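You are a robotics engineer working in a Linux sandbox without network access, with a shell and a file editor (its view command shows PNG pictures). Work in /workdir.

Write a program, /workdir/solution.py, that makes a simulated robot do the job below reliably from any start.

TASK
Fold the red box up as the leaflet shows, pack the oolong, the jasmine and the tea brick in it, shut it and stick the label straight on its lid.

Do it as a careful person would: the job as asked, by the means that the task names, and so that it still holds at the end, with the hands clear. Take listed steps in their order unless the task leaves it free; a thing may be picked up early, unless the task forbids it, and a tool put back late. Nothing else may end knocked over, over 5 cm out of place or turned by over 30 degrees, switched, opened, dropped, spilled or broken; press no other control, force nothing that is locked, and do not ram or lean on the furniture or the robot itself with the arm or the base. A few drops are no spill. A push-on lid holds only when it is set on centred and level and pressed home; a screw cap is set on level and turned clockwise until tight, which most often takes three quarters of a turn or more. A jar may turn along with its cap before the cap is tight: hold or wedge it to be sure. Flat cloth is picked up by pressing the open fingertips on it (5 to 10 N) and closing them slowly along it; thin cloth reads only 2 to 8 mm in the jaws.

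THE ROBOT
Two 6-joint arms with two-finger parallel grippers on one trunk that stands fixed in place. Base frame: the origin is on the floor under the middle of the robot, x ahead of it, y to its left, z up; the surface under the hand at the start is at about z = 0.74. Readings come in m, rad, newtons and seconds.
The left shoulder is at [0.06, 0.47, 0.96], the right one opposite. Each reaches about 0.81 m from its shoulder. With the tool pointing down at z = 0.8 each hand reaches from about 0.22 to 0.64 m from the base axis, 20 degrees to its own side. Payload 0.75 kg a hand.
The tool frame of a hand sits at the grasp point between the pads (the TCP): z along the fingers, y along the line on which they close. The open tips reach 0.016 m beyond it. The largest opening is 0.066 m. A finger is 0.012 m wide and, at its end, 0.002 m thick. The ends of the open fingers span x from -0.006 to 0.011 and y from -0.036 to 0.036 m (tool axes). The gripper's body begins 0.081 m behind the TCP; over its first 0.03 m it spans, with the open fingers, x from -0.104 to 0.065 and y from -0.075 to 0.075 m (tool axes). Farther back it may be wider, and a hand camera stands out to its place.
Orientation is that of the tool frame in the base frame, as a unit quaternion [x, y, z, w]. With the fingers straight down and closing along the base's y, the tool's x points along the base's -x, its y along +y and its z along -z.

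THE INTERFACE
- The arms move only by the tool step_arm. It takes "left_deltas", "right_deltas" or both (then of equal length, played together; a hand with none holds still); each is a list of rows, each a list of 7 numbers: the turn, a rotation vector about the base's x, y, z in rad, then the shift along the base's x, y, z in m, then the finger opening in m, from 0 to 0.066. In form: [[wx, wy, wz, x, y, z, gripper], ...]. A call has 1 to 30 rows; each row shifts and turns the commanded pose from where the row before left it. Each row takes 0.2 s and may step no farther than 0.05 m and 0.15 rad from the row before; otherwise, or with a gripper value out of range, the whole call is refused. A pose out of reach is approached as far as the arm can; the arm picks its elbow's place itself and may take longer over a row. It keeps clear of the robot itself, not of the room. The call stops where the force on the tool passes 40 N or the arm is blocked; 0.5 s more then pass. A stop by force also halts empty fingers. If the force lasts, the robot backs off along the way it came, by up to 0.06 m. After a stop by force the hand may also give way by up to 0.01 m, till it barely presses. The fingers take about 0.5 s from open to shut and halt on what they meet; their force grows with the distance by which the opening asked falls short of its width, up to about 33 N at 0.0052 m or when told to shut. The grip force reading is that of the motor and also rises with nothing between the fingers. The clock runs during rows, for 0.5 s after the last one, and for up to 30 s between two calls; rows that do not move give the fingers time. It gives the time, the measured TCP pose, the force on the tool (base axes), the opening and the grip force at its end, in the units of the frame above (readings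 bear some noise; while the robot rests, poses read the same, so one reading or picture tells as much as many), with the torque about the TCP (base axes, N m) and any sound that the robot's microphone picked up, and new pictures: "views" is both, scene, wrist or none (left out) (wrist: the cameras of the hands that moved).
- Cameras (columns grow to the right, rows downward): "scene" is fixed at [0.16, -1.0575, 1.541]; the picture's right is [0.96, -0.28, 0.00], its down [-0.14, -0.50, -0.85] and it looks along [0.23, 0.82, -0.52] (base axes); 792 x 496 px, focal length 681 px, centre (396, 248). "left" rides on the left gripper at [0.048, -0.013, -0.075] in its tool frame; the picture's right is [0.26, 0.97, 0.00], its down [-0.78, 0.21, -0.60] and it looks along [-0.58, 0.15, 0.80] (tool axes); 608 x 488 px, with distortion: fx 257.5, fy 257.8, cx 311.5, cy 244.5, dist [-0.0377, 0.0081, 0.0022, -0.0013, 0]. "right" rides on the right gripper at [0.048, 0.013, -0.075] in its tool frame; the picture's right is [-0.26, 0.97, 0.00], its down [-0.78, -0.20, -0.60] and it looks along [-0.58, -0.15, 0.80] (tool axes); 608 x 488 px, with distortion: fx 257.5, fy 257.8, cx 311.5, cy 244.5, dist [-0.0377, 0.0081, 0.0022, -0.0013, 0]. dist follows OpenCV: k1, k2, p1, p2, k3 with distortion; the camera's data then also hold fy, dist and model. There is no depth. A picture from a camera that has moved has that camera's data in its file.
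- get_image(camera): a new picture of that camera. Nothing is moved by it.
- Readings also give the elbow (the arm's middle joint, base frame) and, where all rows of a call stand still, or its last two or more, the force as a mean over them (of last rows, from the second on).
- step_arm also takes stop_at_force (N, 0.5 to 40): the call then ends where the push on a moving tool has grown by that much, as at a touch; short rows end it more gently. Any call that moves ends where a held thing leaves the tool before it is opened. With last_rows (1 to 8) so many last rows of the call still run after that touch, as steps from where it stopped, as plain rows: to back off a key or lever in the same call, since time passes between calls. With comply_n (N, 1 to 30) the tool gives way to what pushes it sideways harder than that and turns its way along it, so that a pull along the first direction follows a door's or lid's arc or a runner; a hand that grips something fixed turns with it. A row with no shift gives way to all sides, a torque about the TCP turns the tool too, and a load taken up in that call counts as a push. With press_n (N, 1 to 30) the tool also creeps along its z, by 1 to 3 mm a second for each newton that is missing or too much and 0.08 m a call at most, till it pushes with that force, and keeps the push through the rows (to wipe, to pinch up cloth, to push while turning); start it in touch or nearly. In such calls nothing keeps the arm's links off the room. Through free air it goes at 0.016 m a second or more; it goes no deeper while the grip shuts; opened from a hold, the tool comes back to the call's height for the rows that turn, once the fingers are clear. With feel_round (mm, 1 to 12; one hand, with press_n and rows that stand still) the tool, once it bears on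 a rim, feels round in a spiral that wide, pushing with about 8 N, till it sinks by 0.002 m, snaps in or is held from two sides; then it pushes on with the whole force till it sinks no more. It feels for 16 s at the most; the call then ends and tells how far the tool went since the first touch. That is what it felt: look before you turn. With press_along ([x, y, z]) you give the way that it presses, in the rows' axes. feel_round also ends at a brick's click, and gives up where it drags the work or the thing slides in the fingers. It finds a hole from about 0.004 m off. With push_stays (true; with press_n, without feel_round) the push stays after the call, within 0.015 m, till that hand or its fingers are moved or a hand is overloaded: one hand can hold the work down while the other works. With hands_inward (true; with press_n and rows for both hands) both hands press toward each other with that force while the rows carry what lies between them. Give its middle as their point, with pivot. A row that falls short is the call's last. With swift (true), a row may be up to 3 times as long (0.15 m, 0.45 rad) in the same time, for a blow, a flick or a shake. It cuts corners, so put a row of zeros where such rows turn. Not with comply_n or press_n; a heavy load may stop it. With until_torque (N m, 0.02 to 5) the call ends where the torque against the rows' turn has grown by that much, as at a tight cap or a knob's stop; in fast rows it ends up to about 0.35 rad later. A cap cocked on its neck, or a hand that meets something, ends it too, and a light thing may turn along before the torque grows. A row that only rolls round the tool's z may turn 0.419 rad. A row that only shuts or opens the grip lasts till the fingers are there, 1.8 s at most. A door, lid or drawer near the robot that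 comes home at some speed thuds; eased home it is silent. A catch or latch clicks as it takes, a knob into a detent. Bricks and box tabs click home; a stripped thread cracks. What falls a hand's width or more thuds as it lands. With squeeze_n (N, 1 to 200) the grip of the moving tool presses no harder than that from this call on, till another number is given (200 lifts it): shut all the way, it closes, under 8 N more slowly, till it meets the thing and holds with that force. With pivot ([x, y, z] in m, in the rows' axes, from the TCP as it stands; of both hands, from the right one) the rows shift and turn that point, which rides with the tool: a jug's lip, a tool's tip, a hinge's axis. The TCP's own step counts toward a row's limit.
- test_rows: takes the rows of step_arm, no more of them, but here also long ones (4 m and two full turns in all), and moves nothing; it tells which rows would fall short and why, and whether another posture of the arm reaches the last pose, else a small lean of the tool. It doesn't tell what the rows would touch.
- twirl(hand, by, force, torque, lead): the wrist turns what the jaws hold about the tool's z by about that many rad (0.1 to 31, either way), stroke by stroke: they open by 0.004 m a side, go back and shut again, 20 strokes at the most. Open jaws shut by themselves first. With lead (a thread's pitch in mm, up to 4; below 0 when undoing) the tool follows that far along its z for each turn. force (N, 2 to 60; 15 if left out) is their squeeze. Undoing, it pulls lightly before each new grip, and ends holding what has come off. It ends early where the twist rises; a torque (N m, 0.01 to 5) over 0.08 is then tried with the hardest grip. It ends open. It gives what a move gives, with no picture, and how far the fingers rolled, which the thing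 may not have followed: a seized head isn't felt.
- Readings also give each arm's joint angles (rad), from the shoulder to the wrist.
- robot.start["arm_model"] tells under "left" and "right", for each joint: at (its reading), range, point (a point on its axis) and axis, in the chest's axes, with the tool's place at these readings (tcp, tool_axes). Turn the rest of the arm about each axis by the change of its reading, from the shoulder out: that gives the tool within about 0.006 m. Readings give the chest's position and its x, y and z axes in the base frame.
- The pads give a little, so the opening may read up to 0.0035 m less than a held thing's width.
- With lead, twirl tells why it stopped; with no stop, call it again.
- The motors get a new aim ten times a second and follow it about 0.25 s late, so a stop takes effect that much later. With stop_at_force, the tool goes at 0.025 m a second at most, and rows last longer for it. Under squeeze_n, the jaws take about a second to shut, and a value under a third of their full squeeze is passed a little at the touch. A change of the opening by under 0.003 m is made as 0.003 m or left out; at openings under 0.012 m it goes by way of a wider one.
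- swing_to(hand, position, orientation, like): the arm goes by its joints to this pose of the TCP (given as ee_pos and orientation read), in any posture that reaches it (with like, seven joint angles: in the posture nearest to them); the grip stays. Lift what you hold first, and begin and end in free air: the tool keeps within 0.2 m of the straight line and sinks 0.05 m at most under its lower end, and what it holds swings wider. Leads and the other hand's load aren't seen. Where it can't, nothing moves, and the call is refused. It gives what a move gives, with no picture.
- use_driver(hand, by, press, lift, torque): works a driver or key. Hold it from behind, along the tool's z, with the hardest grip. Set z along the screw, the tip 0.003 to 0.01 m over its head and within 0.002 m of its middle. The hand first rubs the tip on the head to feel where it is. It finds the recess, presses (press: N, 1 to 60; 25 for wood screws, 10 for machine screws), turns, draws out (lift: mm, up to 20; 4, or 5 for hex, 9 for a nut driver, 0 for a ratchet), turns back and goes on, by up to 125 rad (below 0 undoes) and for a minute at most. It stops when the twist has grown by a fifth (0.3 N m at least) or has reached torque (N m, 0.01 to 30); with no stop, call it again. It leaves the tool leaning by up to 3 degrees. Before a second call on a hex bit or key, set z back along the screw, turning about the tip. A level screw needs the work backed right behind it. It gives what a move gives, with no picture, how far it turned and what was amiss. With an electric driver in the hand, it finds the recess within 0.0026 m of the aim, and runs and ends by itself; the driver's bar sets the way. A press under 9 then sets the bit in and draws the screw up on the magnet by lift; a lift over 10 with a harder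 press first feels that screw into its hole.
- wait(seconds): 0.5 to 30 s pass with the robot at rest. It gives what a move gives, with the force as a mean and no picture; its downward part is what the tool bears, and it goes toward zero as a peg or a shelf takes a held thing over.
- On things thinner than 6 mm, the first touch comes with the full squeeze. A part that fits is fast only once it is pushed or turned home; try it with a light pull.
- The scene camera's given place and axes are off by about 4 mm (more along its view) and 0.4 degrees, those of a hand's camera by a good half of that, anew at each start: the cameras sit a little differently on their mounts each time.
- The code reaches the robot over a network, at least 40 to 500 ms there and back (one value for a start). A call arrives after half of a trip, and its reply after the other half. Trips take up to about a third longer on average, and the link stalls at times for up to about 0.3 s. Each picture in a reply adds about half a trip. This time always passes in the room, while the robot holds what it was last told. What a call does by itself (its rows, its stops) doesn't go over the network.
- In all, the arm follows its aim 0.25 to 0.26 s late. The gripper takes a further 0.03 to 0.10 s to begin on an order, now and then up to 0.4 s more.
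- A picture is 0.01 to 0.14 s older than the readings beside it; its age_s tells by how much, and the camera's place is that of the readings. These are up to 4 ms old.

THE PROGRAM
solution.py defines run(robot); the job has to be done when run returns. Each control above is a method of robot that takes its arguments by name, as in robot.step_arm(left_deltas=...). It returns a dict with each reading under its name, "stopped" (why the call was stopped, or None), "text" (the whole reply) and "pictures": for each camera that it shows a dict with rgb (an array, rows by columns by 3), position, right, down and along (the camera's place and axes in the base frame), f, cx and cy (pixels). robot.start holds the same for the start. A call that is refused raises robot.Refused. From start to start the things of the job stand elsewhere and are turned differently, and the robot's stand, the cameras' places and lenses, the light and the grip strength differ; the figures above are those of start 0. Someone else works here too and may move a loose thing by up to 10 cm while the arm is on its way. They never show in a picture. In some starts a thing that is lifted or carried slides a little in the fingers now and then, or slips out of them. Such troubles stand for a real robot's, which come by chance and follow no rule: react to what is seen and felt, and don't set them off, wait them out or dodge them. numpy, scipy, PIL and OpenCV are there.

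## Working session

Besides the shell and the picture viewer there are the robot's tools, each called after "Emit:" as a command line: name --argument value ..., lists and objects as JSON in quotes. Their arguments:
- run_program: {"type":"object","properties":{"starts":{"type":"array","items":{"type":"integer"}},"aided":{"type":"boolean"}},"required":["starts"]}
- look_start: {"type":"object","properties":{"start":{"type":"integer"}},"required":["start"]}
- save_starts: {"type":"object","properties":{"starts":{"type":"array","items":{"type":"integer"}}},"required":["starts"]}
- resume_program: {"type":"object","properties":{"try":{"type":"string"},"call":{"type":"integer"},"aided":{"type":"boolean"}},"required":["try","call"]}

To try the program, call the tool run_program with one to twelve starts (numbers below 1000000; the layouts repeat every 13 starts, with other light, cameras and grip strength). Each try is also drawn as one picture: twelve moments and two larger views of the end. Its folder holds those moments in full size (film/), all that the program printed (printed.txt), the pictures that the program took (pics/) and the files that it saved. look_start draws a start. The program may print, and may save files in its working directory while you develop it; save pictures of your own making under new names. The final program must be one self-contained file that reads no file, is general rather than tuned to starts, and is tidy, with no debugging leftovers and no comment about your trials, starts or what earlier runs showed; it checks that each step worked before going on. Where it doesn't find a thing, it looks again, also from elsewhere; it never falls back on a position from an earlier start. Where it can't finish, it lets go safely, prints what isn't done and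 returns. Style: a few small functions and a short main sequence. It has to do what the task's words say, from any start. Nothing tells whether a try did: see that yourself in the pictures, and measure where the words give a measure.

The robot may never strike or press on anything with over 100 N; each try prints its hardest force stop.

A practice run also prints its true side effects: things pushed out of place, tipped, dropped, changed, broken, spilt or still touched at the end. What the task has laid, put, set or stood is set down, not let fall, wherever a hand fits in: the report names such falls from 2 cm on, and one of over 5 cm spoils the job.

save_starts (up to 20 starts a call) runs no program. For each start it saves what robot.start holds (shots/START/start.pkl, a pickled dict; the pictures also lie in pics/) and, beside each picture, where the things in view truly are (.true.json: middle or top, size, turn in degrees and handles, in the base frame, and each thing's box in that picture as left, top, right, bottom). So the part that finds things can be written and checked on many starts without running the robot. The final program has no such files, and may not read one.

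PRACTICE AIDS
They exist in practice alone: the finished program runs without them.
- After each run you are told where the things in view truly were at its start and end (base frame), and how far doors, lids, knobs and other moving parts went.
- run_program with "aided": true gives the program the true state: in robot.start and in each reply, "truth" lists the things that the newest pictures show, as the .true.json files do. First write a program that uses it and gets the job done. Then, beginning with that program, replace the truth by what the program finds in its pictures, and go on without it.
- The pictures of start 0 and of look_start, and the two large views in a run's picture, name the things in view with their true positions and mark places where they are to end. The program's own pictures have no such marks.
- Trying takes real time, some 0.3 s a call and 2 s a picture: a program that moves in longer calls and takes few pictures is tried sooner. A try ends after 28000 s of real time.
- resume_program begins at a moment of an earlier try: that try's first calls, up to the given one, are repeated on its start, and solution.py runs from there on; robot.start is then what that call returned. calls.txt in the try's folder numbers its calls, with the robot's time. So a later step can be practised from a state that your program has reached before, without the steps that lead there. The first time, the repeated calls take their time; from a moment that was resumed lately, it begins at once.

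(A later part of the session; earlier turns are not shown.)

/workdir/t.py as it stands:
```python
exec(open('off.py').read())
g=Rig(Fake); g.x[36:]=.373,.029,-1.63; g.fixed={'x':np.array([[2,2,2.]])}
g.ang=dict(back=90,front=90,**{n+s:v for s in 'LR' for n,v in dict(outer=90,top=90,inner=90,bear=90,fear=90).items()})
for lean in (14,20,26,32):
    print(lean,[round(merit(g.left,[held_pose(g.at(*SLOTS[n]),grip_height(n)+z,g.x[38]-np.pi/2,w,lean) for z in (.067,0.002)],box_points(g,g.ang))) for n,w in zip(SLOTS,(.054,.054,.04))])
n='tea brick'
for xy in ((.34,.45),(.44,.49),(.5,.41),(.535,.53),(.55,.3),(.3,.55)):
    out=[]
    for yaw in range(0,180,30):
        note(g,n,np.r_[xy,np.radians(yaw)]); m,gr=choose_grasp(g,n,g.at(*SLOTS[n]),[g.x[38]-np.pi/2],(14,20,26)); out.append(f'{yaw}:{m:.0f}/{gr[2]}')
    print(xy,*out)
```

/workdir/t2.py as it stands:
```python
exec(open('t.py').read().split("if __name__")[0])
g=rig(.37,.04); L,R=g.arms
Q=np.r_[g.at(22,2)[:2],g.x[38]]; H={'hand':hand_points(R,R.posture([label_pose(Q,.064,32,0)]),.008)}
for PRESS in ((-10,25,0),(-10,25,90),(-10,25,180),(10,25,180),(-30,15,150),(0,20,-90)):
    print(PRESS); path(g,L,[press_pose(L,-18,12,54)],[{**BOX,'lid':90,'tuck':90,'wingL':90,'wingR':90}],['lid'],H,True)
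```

```bash
cd /workdir && cat carry.py dev.py off.py
```

```text
# ---------------------------------------------------------------- carrying the tea
def hand_for(g,name): return g.left if g.things[name][1]>-.15 else g.right
def grip_height(name): return .008 if name=='tea brick' else .022
def nearest(points,others): return KDTree(np.asarray(others)[:,:2]).query(np.asarray(points)[:,:2])[0]
def look_again(g,name,views,reach):
    """Find a thing near where it was; returns how far off it is, or None if it is not to be seen."""
    old=g.things[name]; plan=plan_grid(old[:2],(reach+.05,)*2,.003)
    score,place=spot(views,name,plan,apart(g,name,plan)&(np.abs(plan-old[:2]).max(2)<reach))
    if score<(.6 if name=='label' else .5 if name=='tea brick' else .27): return None
    place=spot_closely(views,name,place)[1]; place[2]=old[2]+wrap(2*(place[2]-old[2]))/2
    note(g,name,place)
    return np.linalg.norm(place[:2]-old[:2])
def seek(g,a,name):
    """Look for a thing from above its last place, then all over the table."""
    x=g.things[name]; xy=x[:2]+homeward(a,x)[:2]*max(0,1-.5/np.linalg.norm(homeward(a,x))); views=[]
    for d in (-.04,.04):
        travel(g,a,finger_pose(a,xy+(0,d),.22,12,OPEN)); views.append(g.look(a))
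    if look_again(g,name,views,.14) is not None: return
    for b in g.arms: travel(g,b,gaze_pose(b,*LOOKOUTS[0]))
    for stations in (LOOKOUTS,FURTHER):
        views+=tour(g,stations)
        if find_thing(g,views,name): return
    raise Failed(f'the {name} is not to be found')
def carry_poses(g,name,to,toward,bearing,lean):
    """From over the thing to where it is set down; into the box by way of its side."""
    start=g.things[name]; z=grip_height(name); a=hand_for(g,name); inside=np.abs(g.local(np.r_[to[:2],0])[:2]).max()<80
    via=g.at(-.16e3*a.side,-35) if inside else to
    crowd=np.vstack([p for n,p in g.fixed.items() if n!=name])
    lift=.014 if nearest(np.linspace(start[:2],via[:2],20),crowd).min()>.055 else .046
    way=[(start,.055,toward,OPEN),(start,0,toward,OPEN),(start,lift,toward,0),(via,lift,bearing,0)]
    way+=[(via,.067,bearing,0),(to,.067,bearing,0),(to,CARD-.001,bearing,0)] if inside else [(to,-.001,bearing,0)]
    return [held_pose(xy,z+up,b,grip,lean) for xy,up,b,grip in way]
def choose_grasp(g,name,to,bearings,leans):
    """The best margin for carrying a thing, and the bearings and lean of the hand that give it."""
    a=hand_for(g,name); points=np.vstack([box_points(g,g.ang),*(p for n,p in g.fixed.items() if n!=name)])
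    towards=g.things[name][2]+np.radians(range(0,360,180 if name=='tea brick' else 20))
    def margin(poses): return min(merit(a,poses,points),25)
    grasps=sorted(((margin(carry_poses(g,name,to,t,t,lean)[:2]),t,lean) for t in towards for lean in leans),reverse=True)[:8]
    options=[(min(m,margin(carry_poses(g,name,to,t,b,lean)))+.2*m-abs(wrap(b-t)),(t,b,lean)) for m,t,lean in grasps for b in bearings]
    return max(options)
def carry(g,name,to,grasp):
    """Take a thing up and set it down at to. Returns False if it has moved or slipped, having found it anew."""
    a=hand_for(g,name); poses=carry_poses(g,name,to,*grasp); turn=g.things[name][2]
    travel(g,a,poses[0],poses[1:]); off=look_again(g,name,[g.look(a)],.05)
    if off is None: seek(g,a,name)
    if off is None or off>.02 or (name=='tea brick' and abs(g.things[name][2]-turn)>.3): return False
    poses=carry_poses(g,name,to,grasp[0]+(g.things[name][2]-turn)*(name=='tea brick'),*grasp[1:])
    try:
        g.move({a:poses[:2]},step=.012); g.settle(a)
        g.move({a:opened(poses[1],0)},free=False,hold=4,squeeze_n=25); a.load=.045
        for way,step in ((poses[2:3],.012),(poses[3:-1],.02),(poses[-1:],.01)):
            if not .017<a.width<.051: raise Failed(f'the {name} is not in the hand')
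            g.move({a:way},free=False,step=step); g.things[name]=np.r_[a.tip()[0][:2],0]
    except Failed:
        back_off(g,a); seek(g,a,name)
        return False
    loose=opened(poses[-1],a.width+.008); a.load=0
    g.move({a:loose},free=False,hold=2,squeeze_n=200); g.move({a:raised(loose,.06)},step=.015)
    note(g,name,np.r_[to[:2],grasp[1]]); g.move({a:opened(raised(loose,.075),OPEN)})
    if look_again(g,name,[g.look(a)],.03) is None: seek(g,a,name)
    return True
def back_off(g,a):
    """Stop pushing, let go and rise straight up."""
    p,R=a.tip(); a.load=0
    g.move({a:(p,R,min(a.width+.02,OPEN))},free=False,hold=3,squeeze_n=200)
    for up in (UP*.07-R[:,2]*.03,UP*.07,-R[:,2]*.07):
        if a.solve(p+up,R) is not None: return g.move({a:(p+up,R)},free=False,step=.015)
def parking(g,name,zone):
    """The nearest bare place within easy reach, out of the zone and away from all else."""
    a=hand_for(g,name); places=PLAN[::2,::2][cv2.erode(g.free.astype(np.uint8),np.ones((19,19)))[::2,::2]>0]
    reach=np.linalg.norm(places-(.06,.47*a.side),axis=1); crowd=np.vstack([p for n,p in g.fixed.items() if n!=name])
    margin=np.minimum.reduce([.14-np.abs(reach-.38),nearest(places,zone)-.04,nearest(places,crowd)-.06])
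    if margin.max()<0: raise Failed(f'there is no room to put the {name} aside')
    return places[(np.linalg.norm(places-g.things[name][:2],axis=1)-20*np.minimum(margin,.02)).argmin()]
def fetch(g,name,zone):
    """Make a thing easier to grasp: move its neighbour away, or else draw it nearer under the fingertips."""
    a=hand_for(g,name); x=g.things[name]; track=[x[:2]+unit(homeward(a,x))[:2]*d for d in np.arange(0,.13,.012)]
    for other in SLOTS:
        if other!=name and not packed(g,other) and nearest(track,g.fixed[other]).min()<.06: return park(g,other,np.vstack([zone,track]),False)
    hover(g,{a:track},SIZE[name][2],.016); pull(g,{a:track},SIZE[name][2],.016)
    note(g,name,np.r_[track[-1],x[2]]); seek(g,a,name)
def park(g,name,zone,may_fetch=True):
    for _ in range(6):
        to=parking(g,name,zone); margin,grasp=choose_grasp(g,name,to,np.radians((60,90,120,240,270,300) if name=='tea brick' else range(0,360,45)),(0,20,35))
        if margin<2 and may_fetch: fetch(g,name,zone)
        elif carry(g,name,to,grasp): return
    raise Failed(f'the {name} cannot be put aside')
def clear_away(g,zone):
    """Put aside what stands in the zone; says whether anything did."""
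    names=[name for name in SLOTS if nearest(g.fixed[name],zone).min()<.025]
    for name in sorted(names,key=lambda name:g.things[name][0]):
        if nearest(g.fixed[name],zone).min()<.025: park(g,name,zone)
    return bool(names)
def packed(g,name):
    u,v,_=g.local(np.r_[g.things[name][:2],0])
    return abs(u)<60 and abs(v)<30
def pack(g,name):
    zone=g.x[36:38]+turned(grid((-.2,-.1),(.2,.1),.02),g.x[38])
    for _ in range(6):
        rest(g,*g.arms); locate(g,lid=5)
        if packed(g,name): return
        to=g.at(*SLOTS[name]); margin,grasp=choose_grasp(g,name,to,[g.x[38]-np.pi/2],(20,28))
        if margin<2: park(g,name,zone)
        elif carry(g,name,to,grasp) and packed(g,name): return
    raise Failed(f'the {name} does not go into the box')
def pack_tea(g):
    for name in SLOTS: pack(g,name)
    rest(g,*g.arms); locate(g,lid=5)
# ================================================================ development hooks
import traceback,sys
NAMES={'front wall':'front','back wall':'back','lid':'lid','tuck flap':'tuck'}
for _w,_k in (('left','L'),('right','R')):
    NAMES.update({f'{_w} front ear':'fear'+_k,f'{_w} back ear':'bear'+_k,f'{_w} outer wall':'outer'+_k,f'{_w} wall top':'top'+_k,f'{_w} inner wall':'inner'+_k,f'{_w} lid wing':'wing'+_k})
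def true_angles(T): return {NAMES[t['name'][8:]]:t['now'] for t in T or [] if 'now' in t}
def true_box(T):
    b=[t for t in T or [] if t['name']=='red box']
    return np.array([*b[0]['centre'][:2],np.radians(b[0]['yaw'])]) if b else None
def overlay(g,view):
    im=view.rgb[...,::-1].copy(); Rb,tb=g.box(); view.p,view.R=g.camera(view,g.x); Q=(model_points(g.ang)[0]@Rb.T+tb-view.p)@view.R
    for p,z in zip(view.pix(Q),Q[:,2]):
        if z>0.01 and np.abs(p).max()<5000: cv2.circle(im,tuple(np.round(p).astype(int).tolist()),0,(255,255,0),-1)
    return im
class Counter:
    def __init__(s,robot): s._r=robot; s.n=0; s.start=robot.start; s.Refused=robot.Refused; s.seen={}; s.last=None
    def truth(s,age=3): return [t for n,t in s.seen.values() if n>s.n-age]
    def __getattr__(s,k):
        f=getattr(s._r,k)
        def call(**a):
            s.n+=1; r=f(**a); s.last=r
            if k=='get_image': s.seen.update({t['name']:(s.n,t) for t in r.get('truth') or []})
            if r.get('stopped'): log('STOPPED',r['stopped'][:110])
            for l in r['text'].split('\n'):
                if 'heard' in l: log('SOUND',l)
            return r
        return call
G=[None]; LOUD=[0]
def log(*a): print(G[0].robot.n if G[0] else '',*a)
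def ints(x): return '('+' '.join(f'{v:.0f}' for v in x)+')'
def boxerr(g,T):
    t=true_box(T)
    if t is None: return ''
    e=g.x[36:]-t; tilt=[x['tilt'] for x in T if x['name']=='red box'][0]
    return 'box'+ints([*t[:2]*1000,np.degrees(t[2])])+' err'+ints([*e[:2]*1000,np.degrees(wrap(e[2]))])+(f' tilt{tilt}' if tilt>1 else '')
def hands(g): return ' '.join(f'{a.name[0]}{ints(g.local(a.tip()[0]))}e{ints(a.error()@g.box()[0]*1000)}w{a.width*1000:.1f}' for a in g.arms if a.tip()[0][2]<0.89)
def mark(g,tag,*arms):
    for a in arms: cv2.imwrite(f'm{g.robot.n:04d}{a.name[0]}_{tag.replace(" ","")}.jpg',g.look(a).rgb[...,::-1])
    T=g.robot.truth(len(arms)); A=true_angles(T); lab=[t for t in T if t['name']=='label' and tag.startswith('label')]
    log(' *',tag,*[f'{k}={x:.0f}' for k,x in sorted(A.items()) if abs(x)>2],boxerr(g,T),hands(g),*[ints([*g.local(np.array(t['centre'])),t['yaw'],t['tilt']]) for t in lab])
def hook(name,after=None,before=None,where=None):
    where=globals() if where is None else where; old=where[name]
    def new(*a,**k):
        if before: before(*a,**k)
        try: r=old(*a,**k)
        except Failed as e:
            if not getattr(e,'told',0): log('FAILED in',name,':',e,hands(G[0])); e.told=1
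            raise
        if after: after(r,*a,**k)
        return r
    where[name]=new
def _fit(score,g,views,**free):
    T=g.robot.truth(len(views)); A=true_angles(T)
    log(f'  fit {score:.2f}',*[f'{k}={g.ang.get(k,0):.0f}/{A.get(k,np.nan):.0f}' for k in free],boxerr(g,T),*[f'!{k}={g.ang.get(k,0):.0f}/{x:.0f}' for k,x in A.items() if k not in free and abs(x-g.ang.get(k,0))>9])
    cv2.imwrite(f'o{g.robot.n:04d}.jpg',np.hstack([overlay(g,v) for v in views]))
def _see(r,g,*arms,**free):
    T=g.robot.truth(len(arms)); A=true_angles(T); t=true_box(T)
    bad=t is not None and (np.abs((g.x[36:38]-t[:2])-getattr(g,'off',0)).max()>.004 or abs(wrap(g.x[38]-t[2]))>.04)
    if bad or any(abs(g.ang.get(k,0)-A[k])>7 for k in free if k in A): log('  see',*[a.name[0] for a in arms],*[f'{k}={g.ang.get(k,0):.0f}/{A.get(k,np.nan):.0f}' for k in free],boxerr(g,T))
def _off(score,g,views,**free):
    t=true_box(g.robot.truth(len(views)))
    if t is not None: g.off=g.x[36:38]-t[:2]
def _again(r,g,name,views,reach):
    t=g.robot.seen.get(name); x=g.things[name]
    log('  look',name,r if r is None else round(r*1000),ints([*x[:2]*1000,np.degrees(x[2])]),t and ints([*(x[:2]-t[1]['centre'][:2])*1000,t[1]['centre'][2]*1000,t[1]['yaw'],t[1]['tilt']]))
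hook('fit',_off); hook('fit',_fit); hook('see',_see); hook('look_again',_again)
hook('survey',lambda r,g:log('goal',ints([*g.goal[:2]*1000]),'edge',round(g.edge,3),*[n[0]+ints([*x[:2]*1000,np.degrees(x[2])]) for n,x in g.things.items()]))
hook('choose_grasp',lambda r,g,name,to,*k:log(' grasp',name,ints(to[:2]*1000),round(r[0]),ints([*np.degrees(r[1][:2]),r[1][2]])))
hook('slide_blank',before=lambda g,a,b:log(' slide',*[ints([*s[:2]*1000,np.degrees(s[2])]) for s in (a,b)]))
for _n in 'lever_up lift_wall turn_wall fold_ear_pair raise_side fork_side latch_side push_flaps crease_lid tuck_in take_label fetch seek back_off'.split():
    hook(_n,before=lambda g,*a,_n=_n:log(' >',_n,*[getattr(x,'name',x) for x in a if isinstance(x,(Arm,int,str))]))
for _n in 'pinch travel fold_side carry'.split(): hook(_n)
_move=Rig.move
def _loud(s,paths,*a,**k):
    try: _move(s,paths,*a,**k)
    except Failed as e:
        if not getattr(e,'told',0): log('FAILED in move from',sys._getframe(1).f_code.co_name,':',str(e)[:90],hands(s)); e.told=1
        raise
    if LOUD[0]: log('    ',*[f"{a.name[0]} F{ints(a.force@s.box()[0])} g{s.robot.last[a.name+'_finger_force']}" for a in paths],hands(s))
Rig.move=_loud
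def ckpt(g,name,step=0):
    d=dict(n=g.robot.n,step=step,rig={k:v for k,v in g.__dict__.items() if k not in('robot','reply','left','right','arms')},arms=[{k:v for k,v in a.__dict__.items() if k!='rig'} for a in g.arms])
    d['rig']['fixed']={k:v.astype(np.float16 if k=='leaflet' else np.float32) for k,v in g.fixed.items()}
    import zlib; open(f'ck_{name}.pkl','wb').write(zlib.compress(pickle.dumps(d)))
def begin(robot):
    g=G[0]=Rig.__new__(Rig); robot=Counter(robot)
    if not RESUME: g.__init__(robot); return g,0
    import zlib,base64; d=pickle.loads(zlib.decompress(base64.b64decode(RESUME))); g.__dict__.update(d['rig']); g.robot=robot; g.reply=robot.start; robot.n=d['n']
    g.fixed={k:v.astype(float) for k,v in g.fixed.items()}; g.left,g.right=g.arms=tuple(Arm.__new__(Arm) for _ in range(2))
    for a,s in zip(g.arms,d['arms']): a.__dict__.update(s); a.rig=g
    return g,d['step']
def steps(g,first,last=99):
    try:
        for k,(what,step) in enumerate(STEPS):
            if first<=k<last: log('STEP',k,what); ckpt(g,k,k); globals()[step.__name__](g)
        ckpt(g,'end',last); log('DONE')
    except Exception as e:
        log('GAVE UP',repr(e)[:200],[f'{f.name}:{f.lineno}' for f in traceback.extract_tb(e.__traceback__) if f.name not in('new','steps','<lambda>')][-4:])
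    for a in (*g.arms,None): cv2.imwrite(f'z{a.name[0] if a else "s"}.jpg',overlay(g,g.look(a)))
    T=g.robot.truth(3); log('END',*[f'{k}={x:.0f}' for k,x in sorted(true_angles(T).items())],boxerr(g,T))
    t=true_box(T)
    if t is not None: log('END',*[x['name'][:5]+ints([*turned(x['centre'][:2]-t[:2],-t[2])*1000,x['centre'][2]*1000-740,(x['yaw']-np.degrees(t[2])+180)%360-180,x['tilt']]) for _,x in g.robot.seen.values() if x['name'] in SIZE])
LAST=99
def run(robot): steps(*begin(robot),LAST)
for _f in 'core vis room find geo scan shift carry job'.split(): exec(open(f'/workdir/{_f}.py').read())
_d=open('/workdir/dev.py').read(); exec(_d[:_d.index('class Counter')])
def ints(x): return '('+' '.join(f'{v:.0f}' for v in x)+')'
class Fake:
    start={s+k:v for s in('left','right') for k,v in(('_joint angles',[.9,.2,0,1.3,0,1.6,.9]),('_gripper_width',.066),('_wrist_force',[0,0,0]))}
def load(k):
    d=pickle.load(open(f'/workdir/sv/{k}.pkl','rb')); g=Rig(Fake); V=[]
    for v in d['views']:
        a={'left':g.left,'right':g.right}.get(v['name'])
        if a: a.q,a.width=v['q'],v['width']
        V.append(g.look(a,v['pic']))
    return g,V,d['truth']
def ready(k):
    g,V,T=load(k); g.x,g.P=pickle.load(open(f'/workdir/sv/c{k}.pkl','rb')); refresh(g,V); return g,V,T
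def topview(im): return np.ascontiguousarray(im[::-1,::-1])
def thaw(f):
    import zlib; d=pickle.loads(zlib.decompress(open(f,'rb').read())); g=Rig(Fake); g.__dict__.update(d['rig']); g.fixed={k:v.astype(float) for k,v in g.fixed.items()}
    for a,s in zip(g.arms,d['arms']): a.__dict__.update(s)
    return g
```

```bash
cd /workdir && ls runs | tail -8; for k in 33 28 31 35; do echo == $k; grep -n "STEP\|GAVE" runs/062_start$k/printed.txt | tr '\n' ';'; echo; done; tail -60 runs/062_start28/printed.txt | cut -c1-220
```

```text
061_start22
061_start23
061_start24
061_start25
062_start28
062_start31
062_start33
062_start35
== 33
1:0 STEP 0 finding the things;3:27 STEP 1 placing the blank;49:226 STEP 2 creasing the flaps;62:283 STEP 3 raising the long walls;75:373 STEP 4 folding the ears in;85:460 STEP 5 rolling the side walls in;98:499 GAVE UP Failed('the right wall does not latch') ['fold_sides:1070', 'insist:918'];
== 28
1:0 STEP 0 finding the things;3:27 STEP 1 placing the blank;51:224 GAVE UP Failed('the blank does not slide to where the hands can fold it') ['place_blank:799'];
== 31
1:0 STEP 0 finding the things;3:27 STEP 1 placing the blank;50:227 GAVE UP Failed('the blank does not slide to where the hands can fold it') ['place_blank:799'];
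== 35
1:0 STEP 0 finding the things;3:27 STEP 1 placing the blank;31:141 STEP 2 creasing the flaps;44:203 STEP 3 raising the long walls;57:293 STEP 4 folding the ears in;77:406 STEP 5 rolling the side walls in;91:457 GAVE UP Failed('the right wall does not latch') ['fold_sides:1070', 'insist:918'];
0 STEP 0 finding the things
27 goal (373 29) edge 0.23 l(559 -312 255) o(268 238 0) t(510 292 74) j(622 389 0)
27 STEP 1 placing the blank
27  grasp oolong (320 440) 30 (320 315 35)
29   look oolong 1 (267 238 0) (1 3 758 122 0)
41   look oolong 2 (318 441 360) (0 4 758 117 0)
41  grasp tea brick (520 360) 25 (74 60 0)
43   look tea brick 2 (511 294 74) (3 8 751 75 0)
54   look tea brick 1 (521 359 61) (3 8 751 60 0)
58   fit 0.89 box(394 49 -100) err(4 3 1)
58  grasp tea brick (520 360) 25 (242 240 0)
60   look tea brick None (521 359 61) (-10 78 751 60 0)
60  > seek left tea brick
64   look tea brick 72 (533 288 61) (2 7 751 60 0)
64  grasp tea brick (520 360) 25 (61 60 0)
66   look tea brick 1 (534 288 61) (3 7 751 60 0)
78   look tea brick 2 (519 362 58) (3 8 751 59 0)
82   fit 0.89 box(394 49 -100) err(4 3 1)
82  grasp tea brick (520 360) 25 (239 240 0)
84   look tea brick 3 (516 362 58) (0 8 751 59 0)
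96   look tea brick 1 (519 361 242) (1 8 751 60 0)
100   fit 0.89 box(394 49 -100) err(4 3 1)
100  grasp tea brick (520 360) 25 (242 240 0)
102   look tea brick 1 (518 361 242) (0 8 751 60 0)
113   look tea brick 4 (516 361 239) (0 8 751 59 0)
117   fit 0.89 box(394 49 -100) err(4 3 1)
117  grasp tea brick (520 360) 25 (418 60 0)
119   look tea brick 3 (519 361 239) (3 8 751 59 0)
131   look tea brick 2 (522 360 61) (2 8 751 60 0)
135   fit 0.89 box(394 49 -100) err(4 3 1)
135  grasp tea brick (520 360) 25 (61 60 0)
137   look tea brick 0 (522 360 61) (2 8 751 60 0)
149   look tea brick 1 (519 359 58) (2 8 751 59 0)
153   fit 0.89 box(394 49 -100) err(4 3 1)
153  grasp tea brick (520 360) 25 (58 60 0)
155   look tea brick 0 (519 359 58) (2 8 751 59 0)
167   look tea brick 4 (524 360 61) (3 8 751 60 0)
171   fit 0.90 box(394 49 -100) err(4 3 1)
171  grasp tea brick (520 360) 25 (61 60 0)
173   look tea brick 1 (523 360 61) (2 8 751 60 0)
185   look tea brick 1 (520 361 58) (3 8 751 59 0)
189   fit 0.90 box(394 49 -100) err(4 3 1)
189  grasp tea brick (520 360) 25 (239 240 0)
191   look tea brick 3 (517 361 58) (0 8 751 59 0)
202   look tea brick 2 (520 362 242) (0 8 751 60 0)
206   fit 0.90 box(394 49 -100) err(4 3 1)
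206  grasp tea brick (520 360) 25 (422 60 0)
208   look tea brick 2 (522 362 242) (2 8 751 60 0)
220   look tea brick 2 (518 361 58) (3 8 751 58 0)
224   fit 0.90 box(394 49 -100) err(3 3 1)
224 GAVE UP Failed('the blank does not slide to where the hands can fold it') ['place_blank:799']
227 END bearR=0 fearL=-0 fearR=-0 front=0 innerL=0 innerR=0 outerL=-0 outerR=-0 topL=-0 topR=-0 box(394 49 -100) err(3 3 1)
227 END oolon(-369 -142 18 -143 0) jasmi(-367 163 18 -148 0) tea b(-320 66 11 158 0) label(331 216 75 -5 0)
```

```bash
cd /workdir && sed -n '49,200p' runs/062_start33/printed.txt | cut -c1-260; echo; sed -n '31,200p' runs/062_start35/printed.txt | cut -c1-260
```

```text
226 STEP 2 creasing the flaps
226  > lever_up inner 14
230   fit 0.93 box(372 23 -95) err(5 -1 0)
241  * levered innerL=39 innerR=43 topL=5 topR=4 box(372 23 -95) err(5 -1 0) l(-167 -29 19)e(-2 -4 -2)w50.0 r(167 -28 21)e(2 -3 0)w51.1
248   fit 0.88 innerL=16/17 innerR=18/19 box(373 24 -94) err(4 -2 -0)
248  > lever_up fear 12
250   fit 0.91 box(373 24 -94) err(4 -3 -0)
259  * levered fearL=47 innerL=17 innerR=19 box(373 24 -94) err(4 -3 -0) l(-104 -74 20)e(-1 -3 -1)w50.0
266   fit 0.88 fearL=16/22 box(373 21 -94) err(4 -2 -0)
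266  > lever_up bear 22
268   fit 0.91 box(373 21 -94) err(3 -1 -0)
276  * levered bearL=45 fearL=22 innerL=17 innerR=19 box(372 22 -95) err(4 -2 1) l(-104 67 19)e(-2 -4 -2)w50.0
283   fit 0.88 bearL=16/20 box(373 18 -95) err(5 -2 1)
283 STEP 3 raising the long walls
283  > lift_wall -1
296  * lifted bearL=20 fearL=42 front=53 innerL=17 box(374 18 -94) err(3 -2 -0) l(-110 -56 32)e(-3 -0 -1)w1.8 r(-1 -11 6)e(4 -2 1)w3.8
306   fit 0.89 front=26/nan fearL=23/23 box(375 19 -94) err(4 -3 -0)
306  > lift_wall 1
318  * lifted back=62 bearL=41 fearL=23 front=24 innerL=17 box(374 19 -94) err(5 -2 -0) l(-108 53 35)e(-0 3 2)w1.8 r(-3 8 6)e(2 -3 1)w3.8
327   fit 0.91 back=26/nan bearL=22/24 box(374 19 -94) err(4 -2 0)
327  > turn_wall 1
342  * over back=142 bearL=-24 fearL=23 front=24 innerL=17 box(354 21 -99) err(24 -5 5) l(-116 31 27)e(-2 1 -1)w2.4
350   fit 0.90 back=75/nan bearL=2/nan box(359 24 -102) err(5 -3 0)
350  > turn_wall -1
365  * over back=69 bearL=3 fearL=-22 fearR=-8 front=142 innerL=17 innerR=19 box(368 17 -99) err(-4 5 -2) l(-115 -35 25)e(-1 -5 -3)w2.8
373   fit 0.85 front=78/nan fearL=3/2 box(369 20 -94) err(5 -4 -0)
373 STEP 4 folding the ears in
373  > fold_ear_pair left
390  * bearL back=68 bearL=150 fearL=2 front=75 box(369 20 -94) err(5 -4 -0) l(-63 31 20)e(3 -0 0)w0.0 r(78 -12 7)e(2 -3 2)w3.5
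406  * fearL back=68 bearL=80 fearL=149 front=70 innerR=18 box(369 20 -95) err(4 -4 1) l(-63 -30 24)e(3 0 2)w0.0 r(78 -11 6)e(2 -3 1)w3.5
414   fit 0.89 bearL=83/nan fearL=82/80 back=68/nan front=73/nan box(370 20 -94) err(5 -2 -0)
414  > fold_ear_pair right
423  * stroked back=84 bearL=87 fearL=83 front=70 innerL=17 box(373 18 -92) err(1 -0 -2) l(-92 10 6)e(-2 -4 -0)w2.8
436  * bearR back=84 bearL=87 bearR=145 fearL=83 innerL=17 box(373 18 -92) err(1 -0 -2) l(-92 10 6)e(-2 -4 0)w2.8 r(65 31 21)e(-0 0 1)w0.0
451  * fearR bearL=87 bearR=78 fearL=83 fearR=153 front=70 innerL=17 box(374 18 -92) err(0 -0 -2) l(-92 10 6)e(-2 -4 0)w2.8 r(63 -30 23)e(-3 1 1)w0.0
460   fit 0.89 bearR=83/78 fearR=82/83 back=73/nan front=74/nan box(377 16 -93) err(5 -2 0)
460 STEP 5 rolling the side walls in
463 FAILED in pinch : the card is not between the fingers l(-68 54 88)e(0 2 0)w0.0
463  > back_off left
465  > back_off right
471   fit 0.88 lid=-10/nan outerR=0/0 topR=1/0 innerR=19/18 box(378 16 -95) err(5 -2 -0)
477 FAILED in pinch : the card is not between the fingers l(-67 51 88)e(1 -1 0)w0.0
477  > back_off left
479  > back_off right
485   fit 0.90 lid=-11/nan outerR=2/0 topR=1/0 innerR=14/18 box(380 16 -97) err(5 -2 0)
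491 FAILED in pinch : the card is not between the fingers l(-68 53 89)e(0 1 1)w0.0
491  > back_off left
493  > back_off right
499   fit 0.90 lid=-12/nan outerR=2/0 topR=2/0 innerR=13/18 box(382 16 -98) err(4 -1 -0)
499 GAVE UP Failed('the right wall does not latch') ['fold_sides:1070', 'insist:918']
502 END bearR=78 fearL=80 fearR=83 innerL=16 innerR=18 outerL=0 outerR=0 topL=0 topR=0 wingR=0 box(382 16 -98) err(4 -1 -0)
502 END oolon(-415 8 18 39 0) jasmi(-410 -123 18 129 0) tea b(-360 108 11 -141 0) label(302 241 75 16 0)

141 STEP 2 creasing the flaps
141  > lever_up inner 14
145   fit 0.93 box(376 25 -92) err(-2 -0 0)
160  * levered innerL=38 innerR=40 topL=8 topR=4 box(376 25 -92) err(-2 -0 0) l(-166 -28 21)e(-1 -3 -1)w51.7 r(166 -26 22)e(1 -1 1)w50.7
167   fit 0.89 innerL=17/16 innerR=16/17 box(377 24 -92) err(-0 0 0)
167  > lever_up fear 12
169   fit 0.95 box(377 24 -92) err(-1 -0 0)
177  * levered fearL=47 innerL=16 innerR=17 box(378 24 -92) err(-2 -0 0) l(-103 -75 20)e(-1 -4 -1)w50.7
184   fit 0.89 fearL=22/21 box(379 21 -92) err(-0 -0 0)
184  > lever_up bear 22
186   fit 0.95 box(379 21 -92) err(-2 -0 -0)
196  * levered bearL=46 fearL=21 innerL=16 innerR=17 box(378 21 -93) err(-1 -0 1) l(-103 67 20)e(-1 -4 -2)w51.0
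203   fit 0.89 bearL=18/21 box(380 19 -94) err(-1 -0 1)
203 STEP 3 raising the long walls
203  > lift_wall -1
216  * lifted bearL=21 fearL=41 front=53 innerL=16 box(380 19 -94) err(-0 -0 1) l(-113 -57 32)e(-5 -1 -1)w2.0 r(-2 -12 8)e(3 -2 3)w3.7
226   fit 0.91 front=27/25 fearL=24/23 box(380 20 -94) err(-0 -1 1)
226  > lift_wall 1
238  * lifted back=59 bearL=42 fearL=23 front=25 innerL=16 box(381 19 -94) err(-1 0 1) l(-108 56 38)e(-1 5 5)w2.0 r(-3 10 7)e(3 -1 2)w4.4
247   fit 0.91 back=24/nan bearL=22/23 box(381 19 -94) err(0 0 0)
247  > turn_wall 1
262  * over back=141 bearL=-24 fearL=23 innerL=16 innerR=17 box(361 21 -99) err(19 -3 5) tilt2 l(-116 30 27)e(-3 1 -1)w2.4
270   fit 0.90 back=70/nan bearL=2/nan box(368 23 -103) err(0 -0 1)
270  > turn_wall -1
285  * over back=68 bearL=3 fearL=-23 front=142 innerL=16 innerR=17 box(380 19 -102) err(-12 4 -0) l(-117 -33 25)e(-4 -3 -3)w2.4
293   fit 0.90 front=79/nan fearL=-0/2 box(383 22 -95) err(-0 -2 1)
293 STEP 4 folding the ears in
293  > fold_ear_pair left
310  * bearL back=67 bearL=151 fearL=2 front=75 box(382 21 -95) err(-0 -1 1) l(-62 32 19)e(4 0 -1)w0.0 r(78 -10 7)e(2 -2 2)w4.1
325  * fearL bearL=79 fearL=146 front=70 innerR=17 box(383 21 -95) err(-1 -1 1) l(-65 -31 21)e(1 -0 -1)w0.0 r(79 -11 7)e(3 -2 2)w4.1
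333   fit 0.91 bearL=86/79 fearL=82/78 back=65/nan front=73/nan box(383 22 -95) err(1 -1 1)
333  > fold_ear_pair right
342  * stroked back=83 bearL=83 fearL=78 front=70 innerL=16 box(393 14 -90) err(-10 7 -4) l(-90 11 6)e(1 -3 0)w3.1
345   see r bearR=-0/-1 back=67/nan box(393 14 -90) err(-10 7 -4)
349 STOPPED stopped in row 2 (right hand): the force on the tool passed its limit at 40 N (the readings are from after the
349 FAILED in move from sweep : stopped in row 2 (right hand): the force on the tool passed its limit at 40 N (the reading l(-92 11 6)e(-2 -3 0)w3.1 r(118 41 36)e(0 0 0)w0.0
349  > back_off left
351  > back_off right
359   fit 0.90 bearR=6/27 fearR=-1/-1 back=68/nan front=71/nan box(395 13 -89) err(2 1 1)
359  > fold_ear_pair right
369  * stroked back=86 bearL=86 fearL=81 front=70 innerL=16 box(402 12 -85) err(-5 2 -3) l(-93 9 6)e(-3 -5 -0)w3.1
372   see r bearR=6/26 back=70/nan box(402 12 -85) err(-5 2 -3)
383  * bearR back=86 bearL=86 bearR=145 fearL=81 innerL=16 box(402 12 -84) err(-5 2 -4) l(-93 8 6)e(-3 -6 0)w2.7 r(65 32 19)e(-0 1 -1)w0.0
386   see r fearR=-1/-1 front=73/nan box(402 12 -84) err(-5 2 -4)
397  * fearR bearL=86 bearR=78 fearL=81 fearR=157 front=70 innerL=16 box(402 12 -84) err(-5 2 -4) l(-93 8 6)e(-3 -6 -0)w2.7 r(65 -31 22)e(-1 -0 0)w0.0
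406   fit 0.90 bearR=82/77 fearR=82/84 back=71/nan front=74/nan box(407 7 -86) err(1 0 1)
406 STEP 5 rolling the side walls in
416   fit 0.89 lid=-4/nan box(372 22 -85) err(0 -0 0)
422 FAILED in pinch : the card is not between the fingers l(-69 54 88)e(-1 2 -0)w0.0
422  > back_off left
424  > back_off right
430   fit 0.91 lid=-9/nan outerR=-1/0 topR=-0/0 innerR=20/16 box(375 24 -88) err(0 -1 1)
435 FAILED in pinch : the card is not between the fingers l(-68 52 89)e(0 -0 1)w0.0
435  > back_off left
437  > back_off right
443   fit 0.90 lid=-10/nan outerR=0/0 topR=-2/0 innerR=19/16 box(376 24 -89) err(-0 -0 1)
449 FAILED in pinch : the card is not between the fingers l(-69 51 86)e(-1 -1 -2)w0.0
449  > back_off left
451  > back_off right
457   fit 0.91 lid=-11/nan outerR=0/0 topR=-2/0 innerR=19/16 box(376 24 -89) err(0 -1 1)
457 GAVE UP Failed('the right wall does not latch') ['fold_sides:1070', 'insist:918']
460 END bearL=79 fearL=78 fearR=84 innerL=16 innerR=16 outerL=0 outerR=0 topL=1 topR=0 wingL=-1 box(376 24 -89) err(0 -1 1)
460 END oolon(-207 224 18 140 0) jasmi(-330 163 18 -94 0) tea b(-414 15 11 28 0) label(369 76 75 -13 0)
```

```bash
cd /workdir && ls old; ls runs | grep -E "^03[1-4]|^04[4-9]"; cat runs/033*/printed.txt | cut -c1-200 | tail -50; grep -n "def turn_wall" -A18 old/job.py | cut -c1-240
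```

```text
core.py
dev.py
find.py
geo.py
job.py
room.py
vis.py
031_start7
032_start7
033_start7
034_start7
044_start7
045_start7
046_start7
047_start7
048_start7
049_start7
  width 0.0444
  lag [ 9.2  1.2 -2.7] [-0.4  5.7 -1.3]
   locate 0.88 [(246, 0.4), (227, 0.5)] [ 0.7  1.2 -3.9]
CKPT placed call 34
   locate 0.93 [(101, 0.8), (59, 1.2)] [-0.3  1.3 -8.4]
   see [(92, 1.0), (54, 1.3)] [-0.3  1.2 -8.2]
  width 56 [-2.9, -2.3] [52.2 52.8] [50.3 51.1]
   locate 0.93 [(93, 0.9), (74, 1.0)] innerL=20/19 innerR=20/21 [0.2 1.  7.9]
CKPT inner call 57
   locate 0.92 [(133, 0.6)] [-0.6 -0.2  5.4]
  width 56 [-2.9] [53.5] [50.2]
   locate 0.91 [(140, 0.6)] fearL=26/24 [ 0.   0.1 -2.6]
   locate 0.91 [(93, 0.6)] [-1.3  1.3 -2.3]
  width 56 [-2.3] [53.2] [50.4]
   locate 0.91 [(86, 0.9)] bearL=23/24 [-1.6  1.2  6.5]
CKPT ears call 91
  width 0.0019
[0] lifted bearL=24 fearL=42 front=53 innerL=19 ([0.38, 0.024, 0.741], -95.0, 0) l[-109  -56   32]e[-2  0 -2] r[ -2 -11   7]e[ 3 -1  2]
   locate 0.96 [(127, 0.7)] front=29/29 fearL=25/24 [-1.9 -0.6  2.9]
CKPT low-1 call 109
  width 0.0018
[1] lifted back=62 bearL=41 fearL=24 front=29 innerL=19 ([0.38, 0.024, 0.741], -94.0, 0) l[-107   52   29]e[ 0  2 -4] r[-1  8  6]e[ 4 -3  1]
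   locate 0.93 [(115, 0.8)] back=31/31 bearL=26/24 [-1.   1.1  0. ]
CKPT low1 call 129
  width 0.0019
[2] over back=141 bearL=-25 fearL=24 front=28 innerL=19 ([0.366, 0.027, 0.743], -98.0, 2) l[-112   35   26]e[-1  2  0]
   locate 0.88 [(209, 0.8), (166, 1.1)] back=84/nan bearL=5/nan [0.7 0.  5.5]
CKPT back call 149
   see [(43, 1.3)] [0.6 0.2 4.9]
  width 0.0021
[3] over back=79 bearL=3 fearL=-25 front=142 innerL=19 innerR=20 ([0.381, 0.025, 0.741], -99.0, 0) l[-116  -37   23]e[-6 -3 -3]
   locate 0.85 [(174, 1.2), (175, 1.1)] front=83/nan fearL=1/2 [ 2.   0.1 -8. ]
CKPT walls call 172
81:def turn_wall(g,a,v):
82-    name,ear=wall_names(a,v); b=g.other(a)
83-    travel(g,a,high_pose(a,v,56,.056,55),[high_pose(a,v,w,0) for w,_ in OVER]); see(g,a,**{name:4,ear:4})
84-    g.move({a:high_pose(a,v,50,.056,20)},step=.012); see(g,a,**{name:4,ear:4})
85-    g.move({a:high_pose(a,v,50,.056)},step=.008); g.move({a:high_pose(a,v,56,0)},free=False,hold=2,squeeze_n=200); print('  width',a.width)
86-    g.ang[name]=56; let_go(g,b)
87-    g.move({a:[high_pose(a,v,w,0,push=4) for w,_ in OVER[1:]]},free=False,turn=.09); g.robot.wait(seconds=12); truth(g,'over',b)
88-    g.move({a:[high_pose(a,v,w,0) for w,_ in OVER[:1:-1]]},free=False,turn=.12)
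89-    g.move({a:high_pose(a,v,90,.05)},free=False,hold=1); g.move({a:high_pose(a,v,90,.05,60)},step=.015)
90-    g.ang[name]=85; g.ang[ear]=0; rest(g,a); locate(g,*g.arms,**{name:8,ear:6})
91-def finger(a,xy,z,push=(0,0,0)):
92-    return np.array([*xy[:2],TABLE+z]),frame([.05,-.12*a.side,-1],[-.5,a.side,0]),.004,np.array(push,float)
93-def drag(g,points,goal):
94-    """Press a fingertip of each hand on the card and move it to goal."""
95-    b0=g.x[36:].copy(); pivot=np.array([0,.04,0]); d=np.array(goal)-b0
96-    def spot(p,f):
97-        c0,c1=(np.r_[b[:2],0]+rz(b[2])@pivot for b in (b0,goal))
98-        return c0+f*(c1-c0)+rz(b0[2]+f*d[2])@(np.r_[p,0]/1000-pivot)
99-    press=dict(free=False,press_n=3,press_along=[0,0,-1])
```

```bash
cd /workdir && grep -n "wait(" old/*.py e.py t.py t2.py 2>/dev/null | cut -c1-200; for r in 026 027 028 029 030 031 032; do echo == $r; grep -E "over|lifted|back=|front=" runs/${r}*/printed.txt | cut -c1-170 | tail -12; done; grep -c wait runs/0[23]*/calls.txt
```

```text
old/job.py:46:    path([pose(angle,span-3,lift=1,push=11,grip=tight)],free=False,turn=.06,squeeze_n=7,hold=3); g.robot.wait(seconds=6)
old/job.py:77:    g.move({a:[low_pose(a,v,w,0) for w in np.linspace(0,top,5)]},free=False,turn=.08); g.robot.wait(seconds=6); truth(g,'lifted',g.other(a))
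old/job.py:87:    g.move({a:[high_pose(a,v,w,0,push=4) for w,_ in OVER[1:]]},free=False,turn=.09); g.robot.wait(seconds=12); truth(g,'over',b)
old/job.py:125:    sweep(g,a,arc,6); g.robot.wait(seconds=8); truth(g,name,a)
old/job.py:135:    g.move({a:up[1:]},free=False,step=.01); g.robot.wait(seconds=6); truth(g,'raised',a)
== 026
[1] over back=66 innerL=17 innerR=18 ([0.397, -0.018, 0.741], -87.0, 0) r[94 -8 96]e[-13  29  72]
   locate 0.81 [(144, 1.2), (45, 1.5)] front=88/nan fearR=-4/nan [ 3.8 -0.9 17.8]
[2] bearR back=66 ([0.397, -0.019, 0.741], -87.0, 0) l[-22 -14   6]e[-2 -6  1]
[3] bearR back=66 ([0.397, -0.019, 0.741], -87.0, 0) l[-22 -14   6]e[-2 -6  1]
[4] fearR back=66 ([0.397, -0.019, 0.741], -87.0, 0) l[-22 -14   6]e[-2 -6  1]
[5] fearR back=66 ([0.397, -0.019, 0.741], -87.0, 0) l[-22 -14   6]e[-2 -6  1]
   locate 0.84 [(204, 0.7), (144, 0.9)] back=65/66 front=88/1 [ 0.9 -0.4  3.9]
[6] bearL back=66 innerL=17 ([0.398, -0.019, 0.741], -87.0, 0) l[-110   48   73]e[-44  17  55] r[ 25 -90 106]e[  5 -82 101]
[7] bearL back=66 innerL=17 ([0.398, -0.019, 0.741], -87.0, 0) r[ 25 -90 106]e[  5 -82 101]
[8] fearL back=64 bearL=-2 innerL=17 ([0.386, -0.045, 0.742], -83.0, 0) l[-100   59   39]e[-34  90  21] r[ 25 -90 106]e[  5 -82 101]
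[9] fearL back=64 innerL=17 ([0.386, -0.045, 0.741], -83.0, 0) l[-186   57   85]e[-44  93  19] r[ 25 -90 106]e[  5 -82 101]
   locate 0.71 [(13, 1.5), (50, 1.3)] back=64/nan front=84/nan [ -25.5   -4.2 -140.7]
== 027
== 028
== 029
== 030
== 031
== 032
runs/020_start7/calls.txt:0
runs/021_start7/calls.txt:3
runs/022_start7/calls.txt:3
runs/023_start7/calls.txt:0
runs/024_start7/calls.txt:0
runs/025_start7/calls.txt:0
runs/026_start7/calls.txt:0
runs/027_start7/calls.txt:0
runs/028_start7/calls.txt:4
runs/029_start7/calls.txt:0
runs/030_start7/calls.txt:4
runs/031_start7/calls.txt:4
runs/032_start7/calls.txt:0
runs/033_start7/calls.txt:7
runs/034_start7/calls.txt:10
runs/035_start7/calls.txt:9
runs/036_start7/calls.txt:12
runs/037_start7/calls.txt:12
runs/038_start7/calls.txt:12
runs/039_start7/calls.txt:12
```

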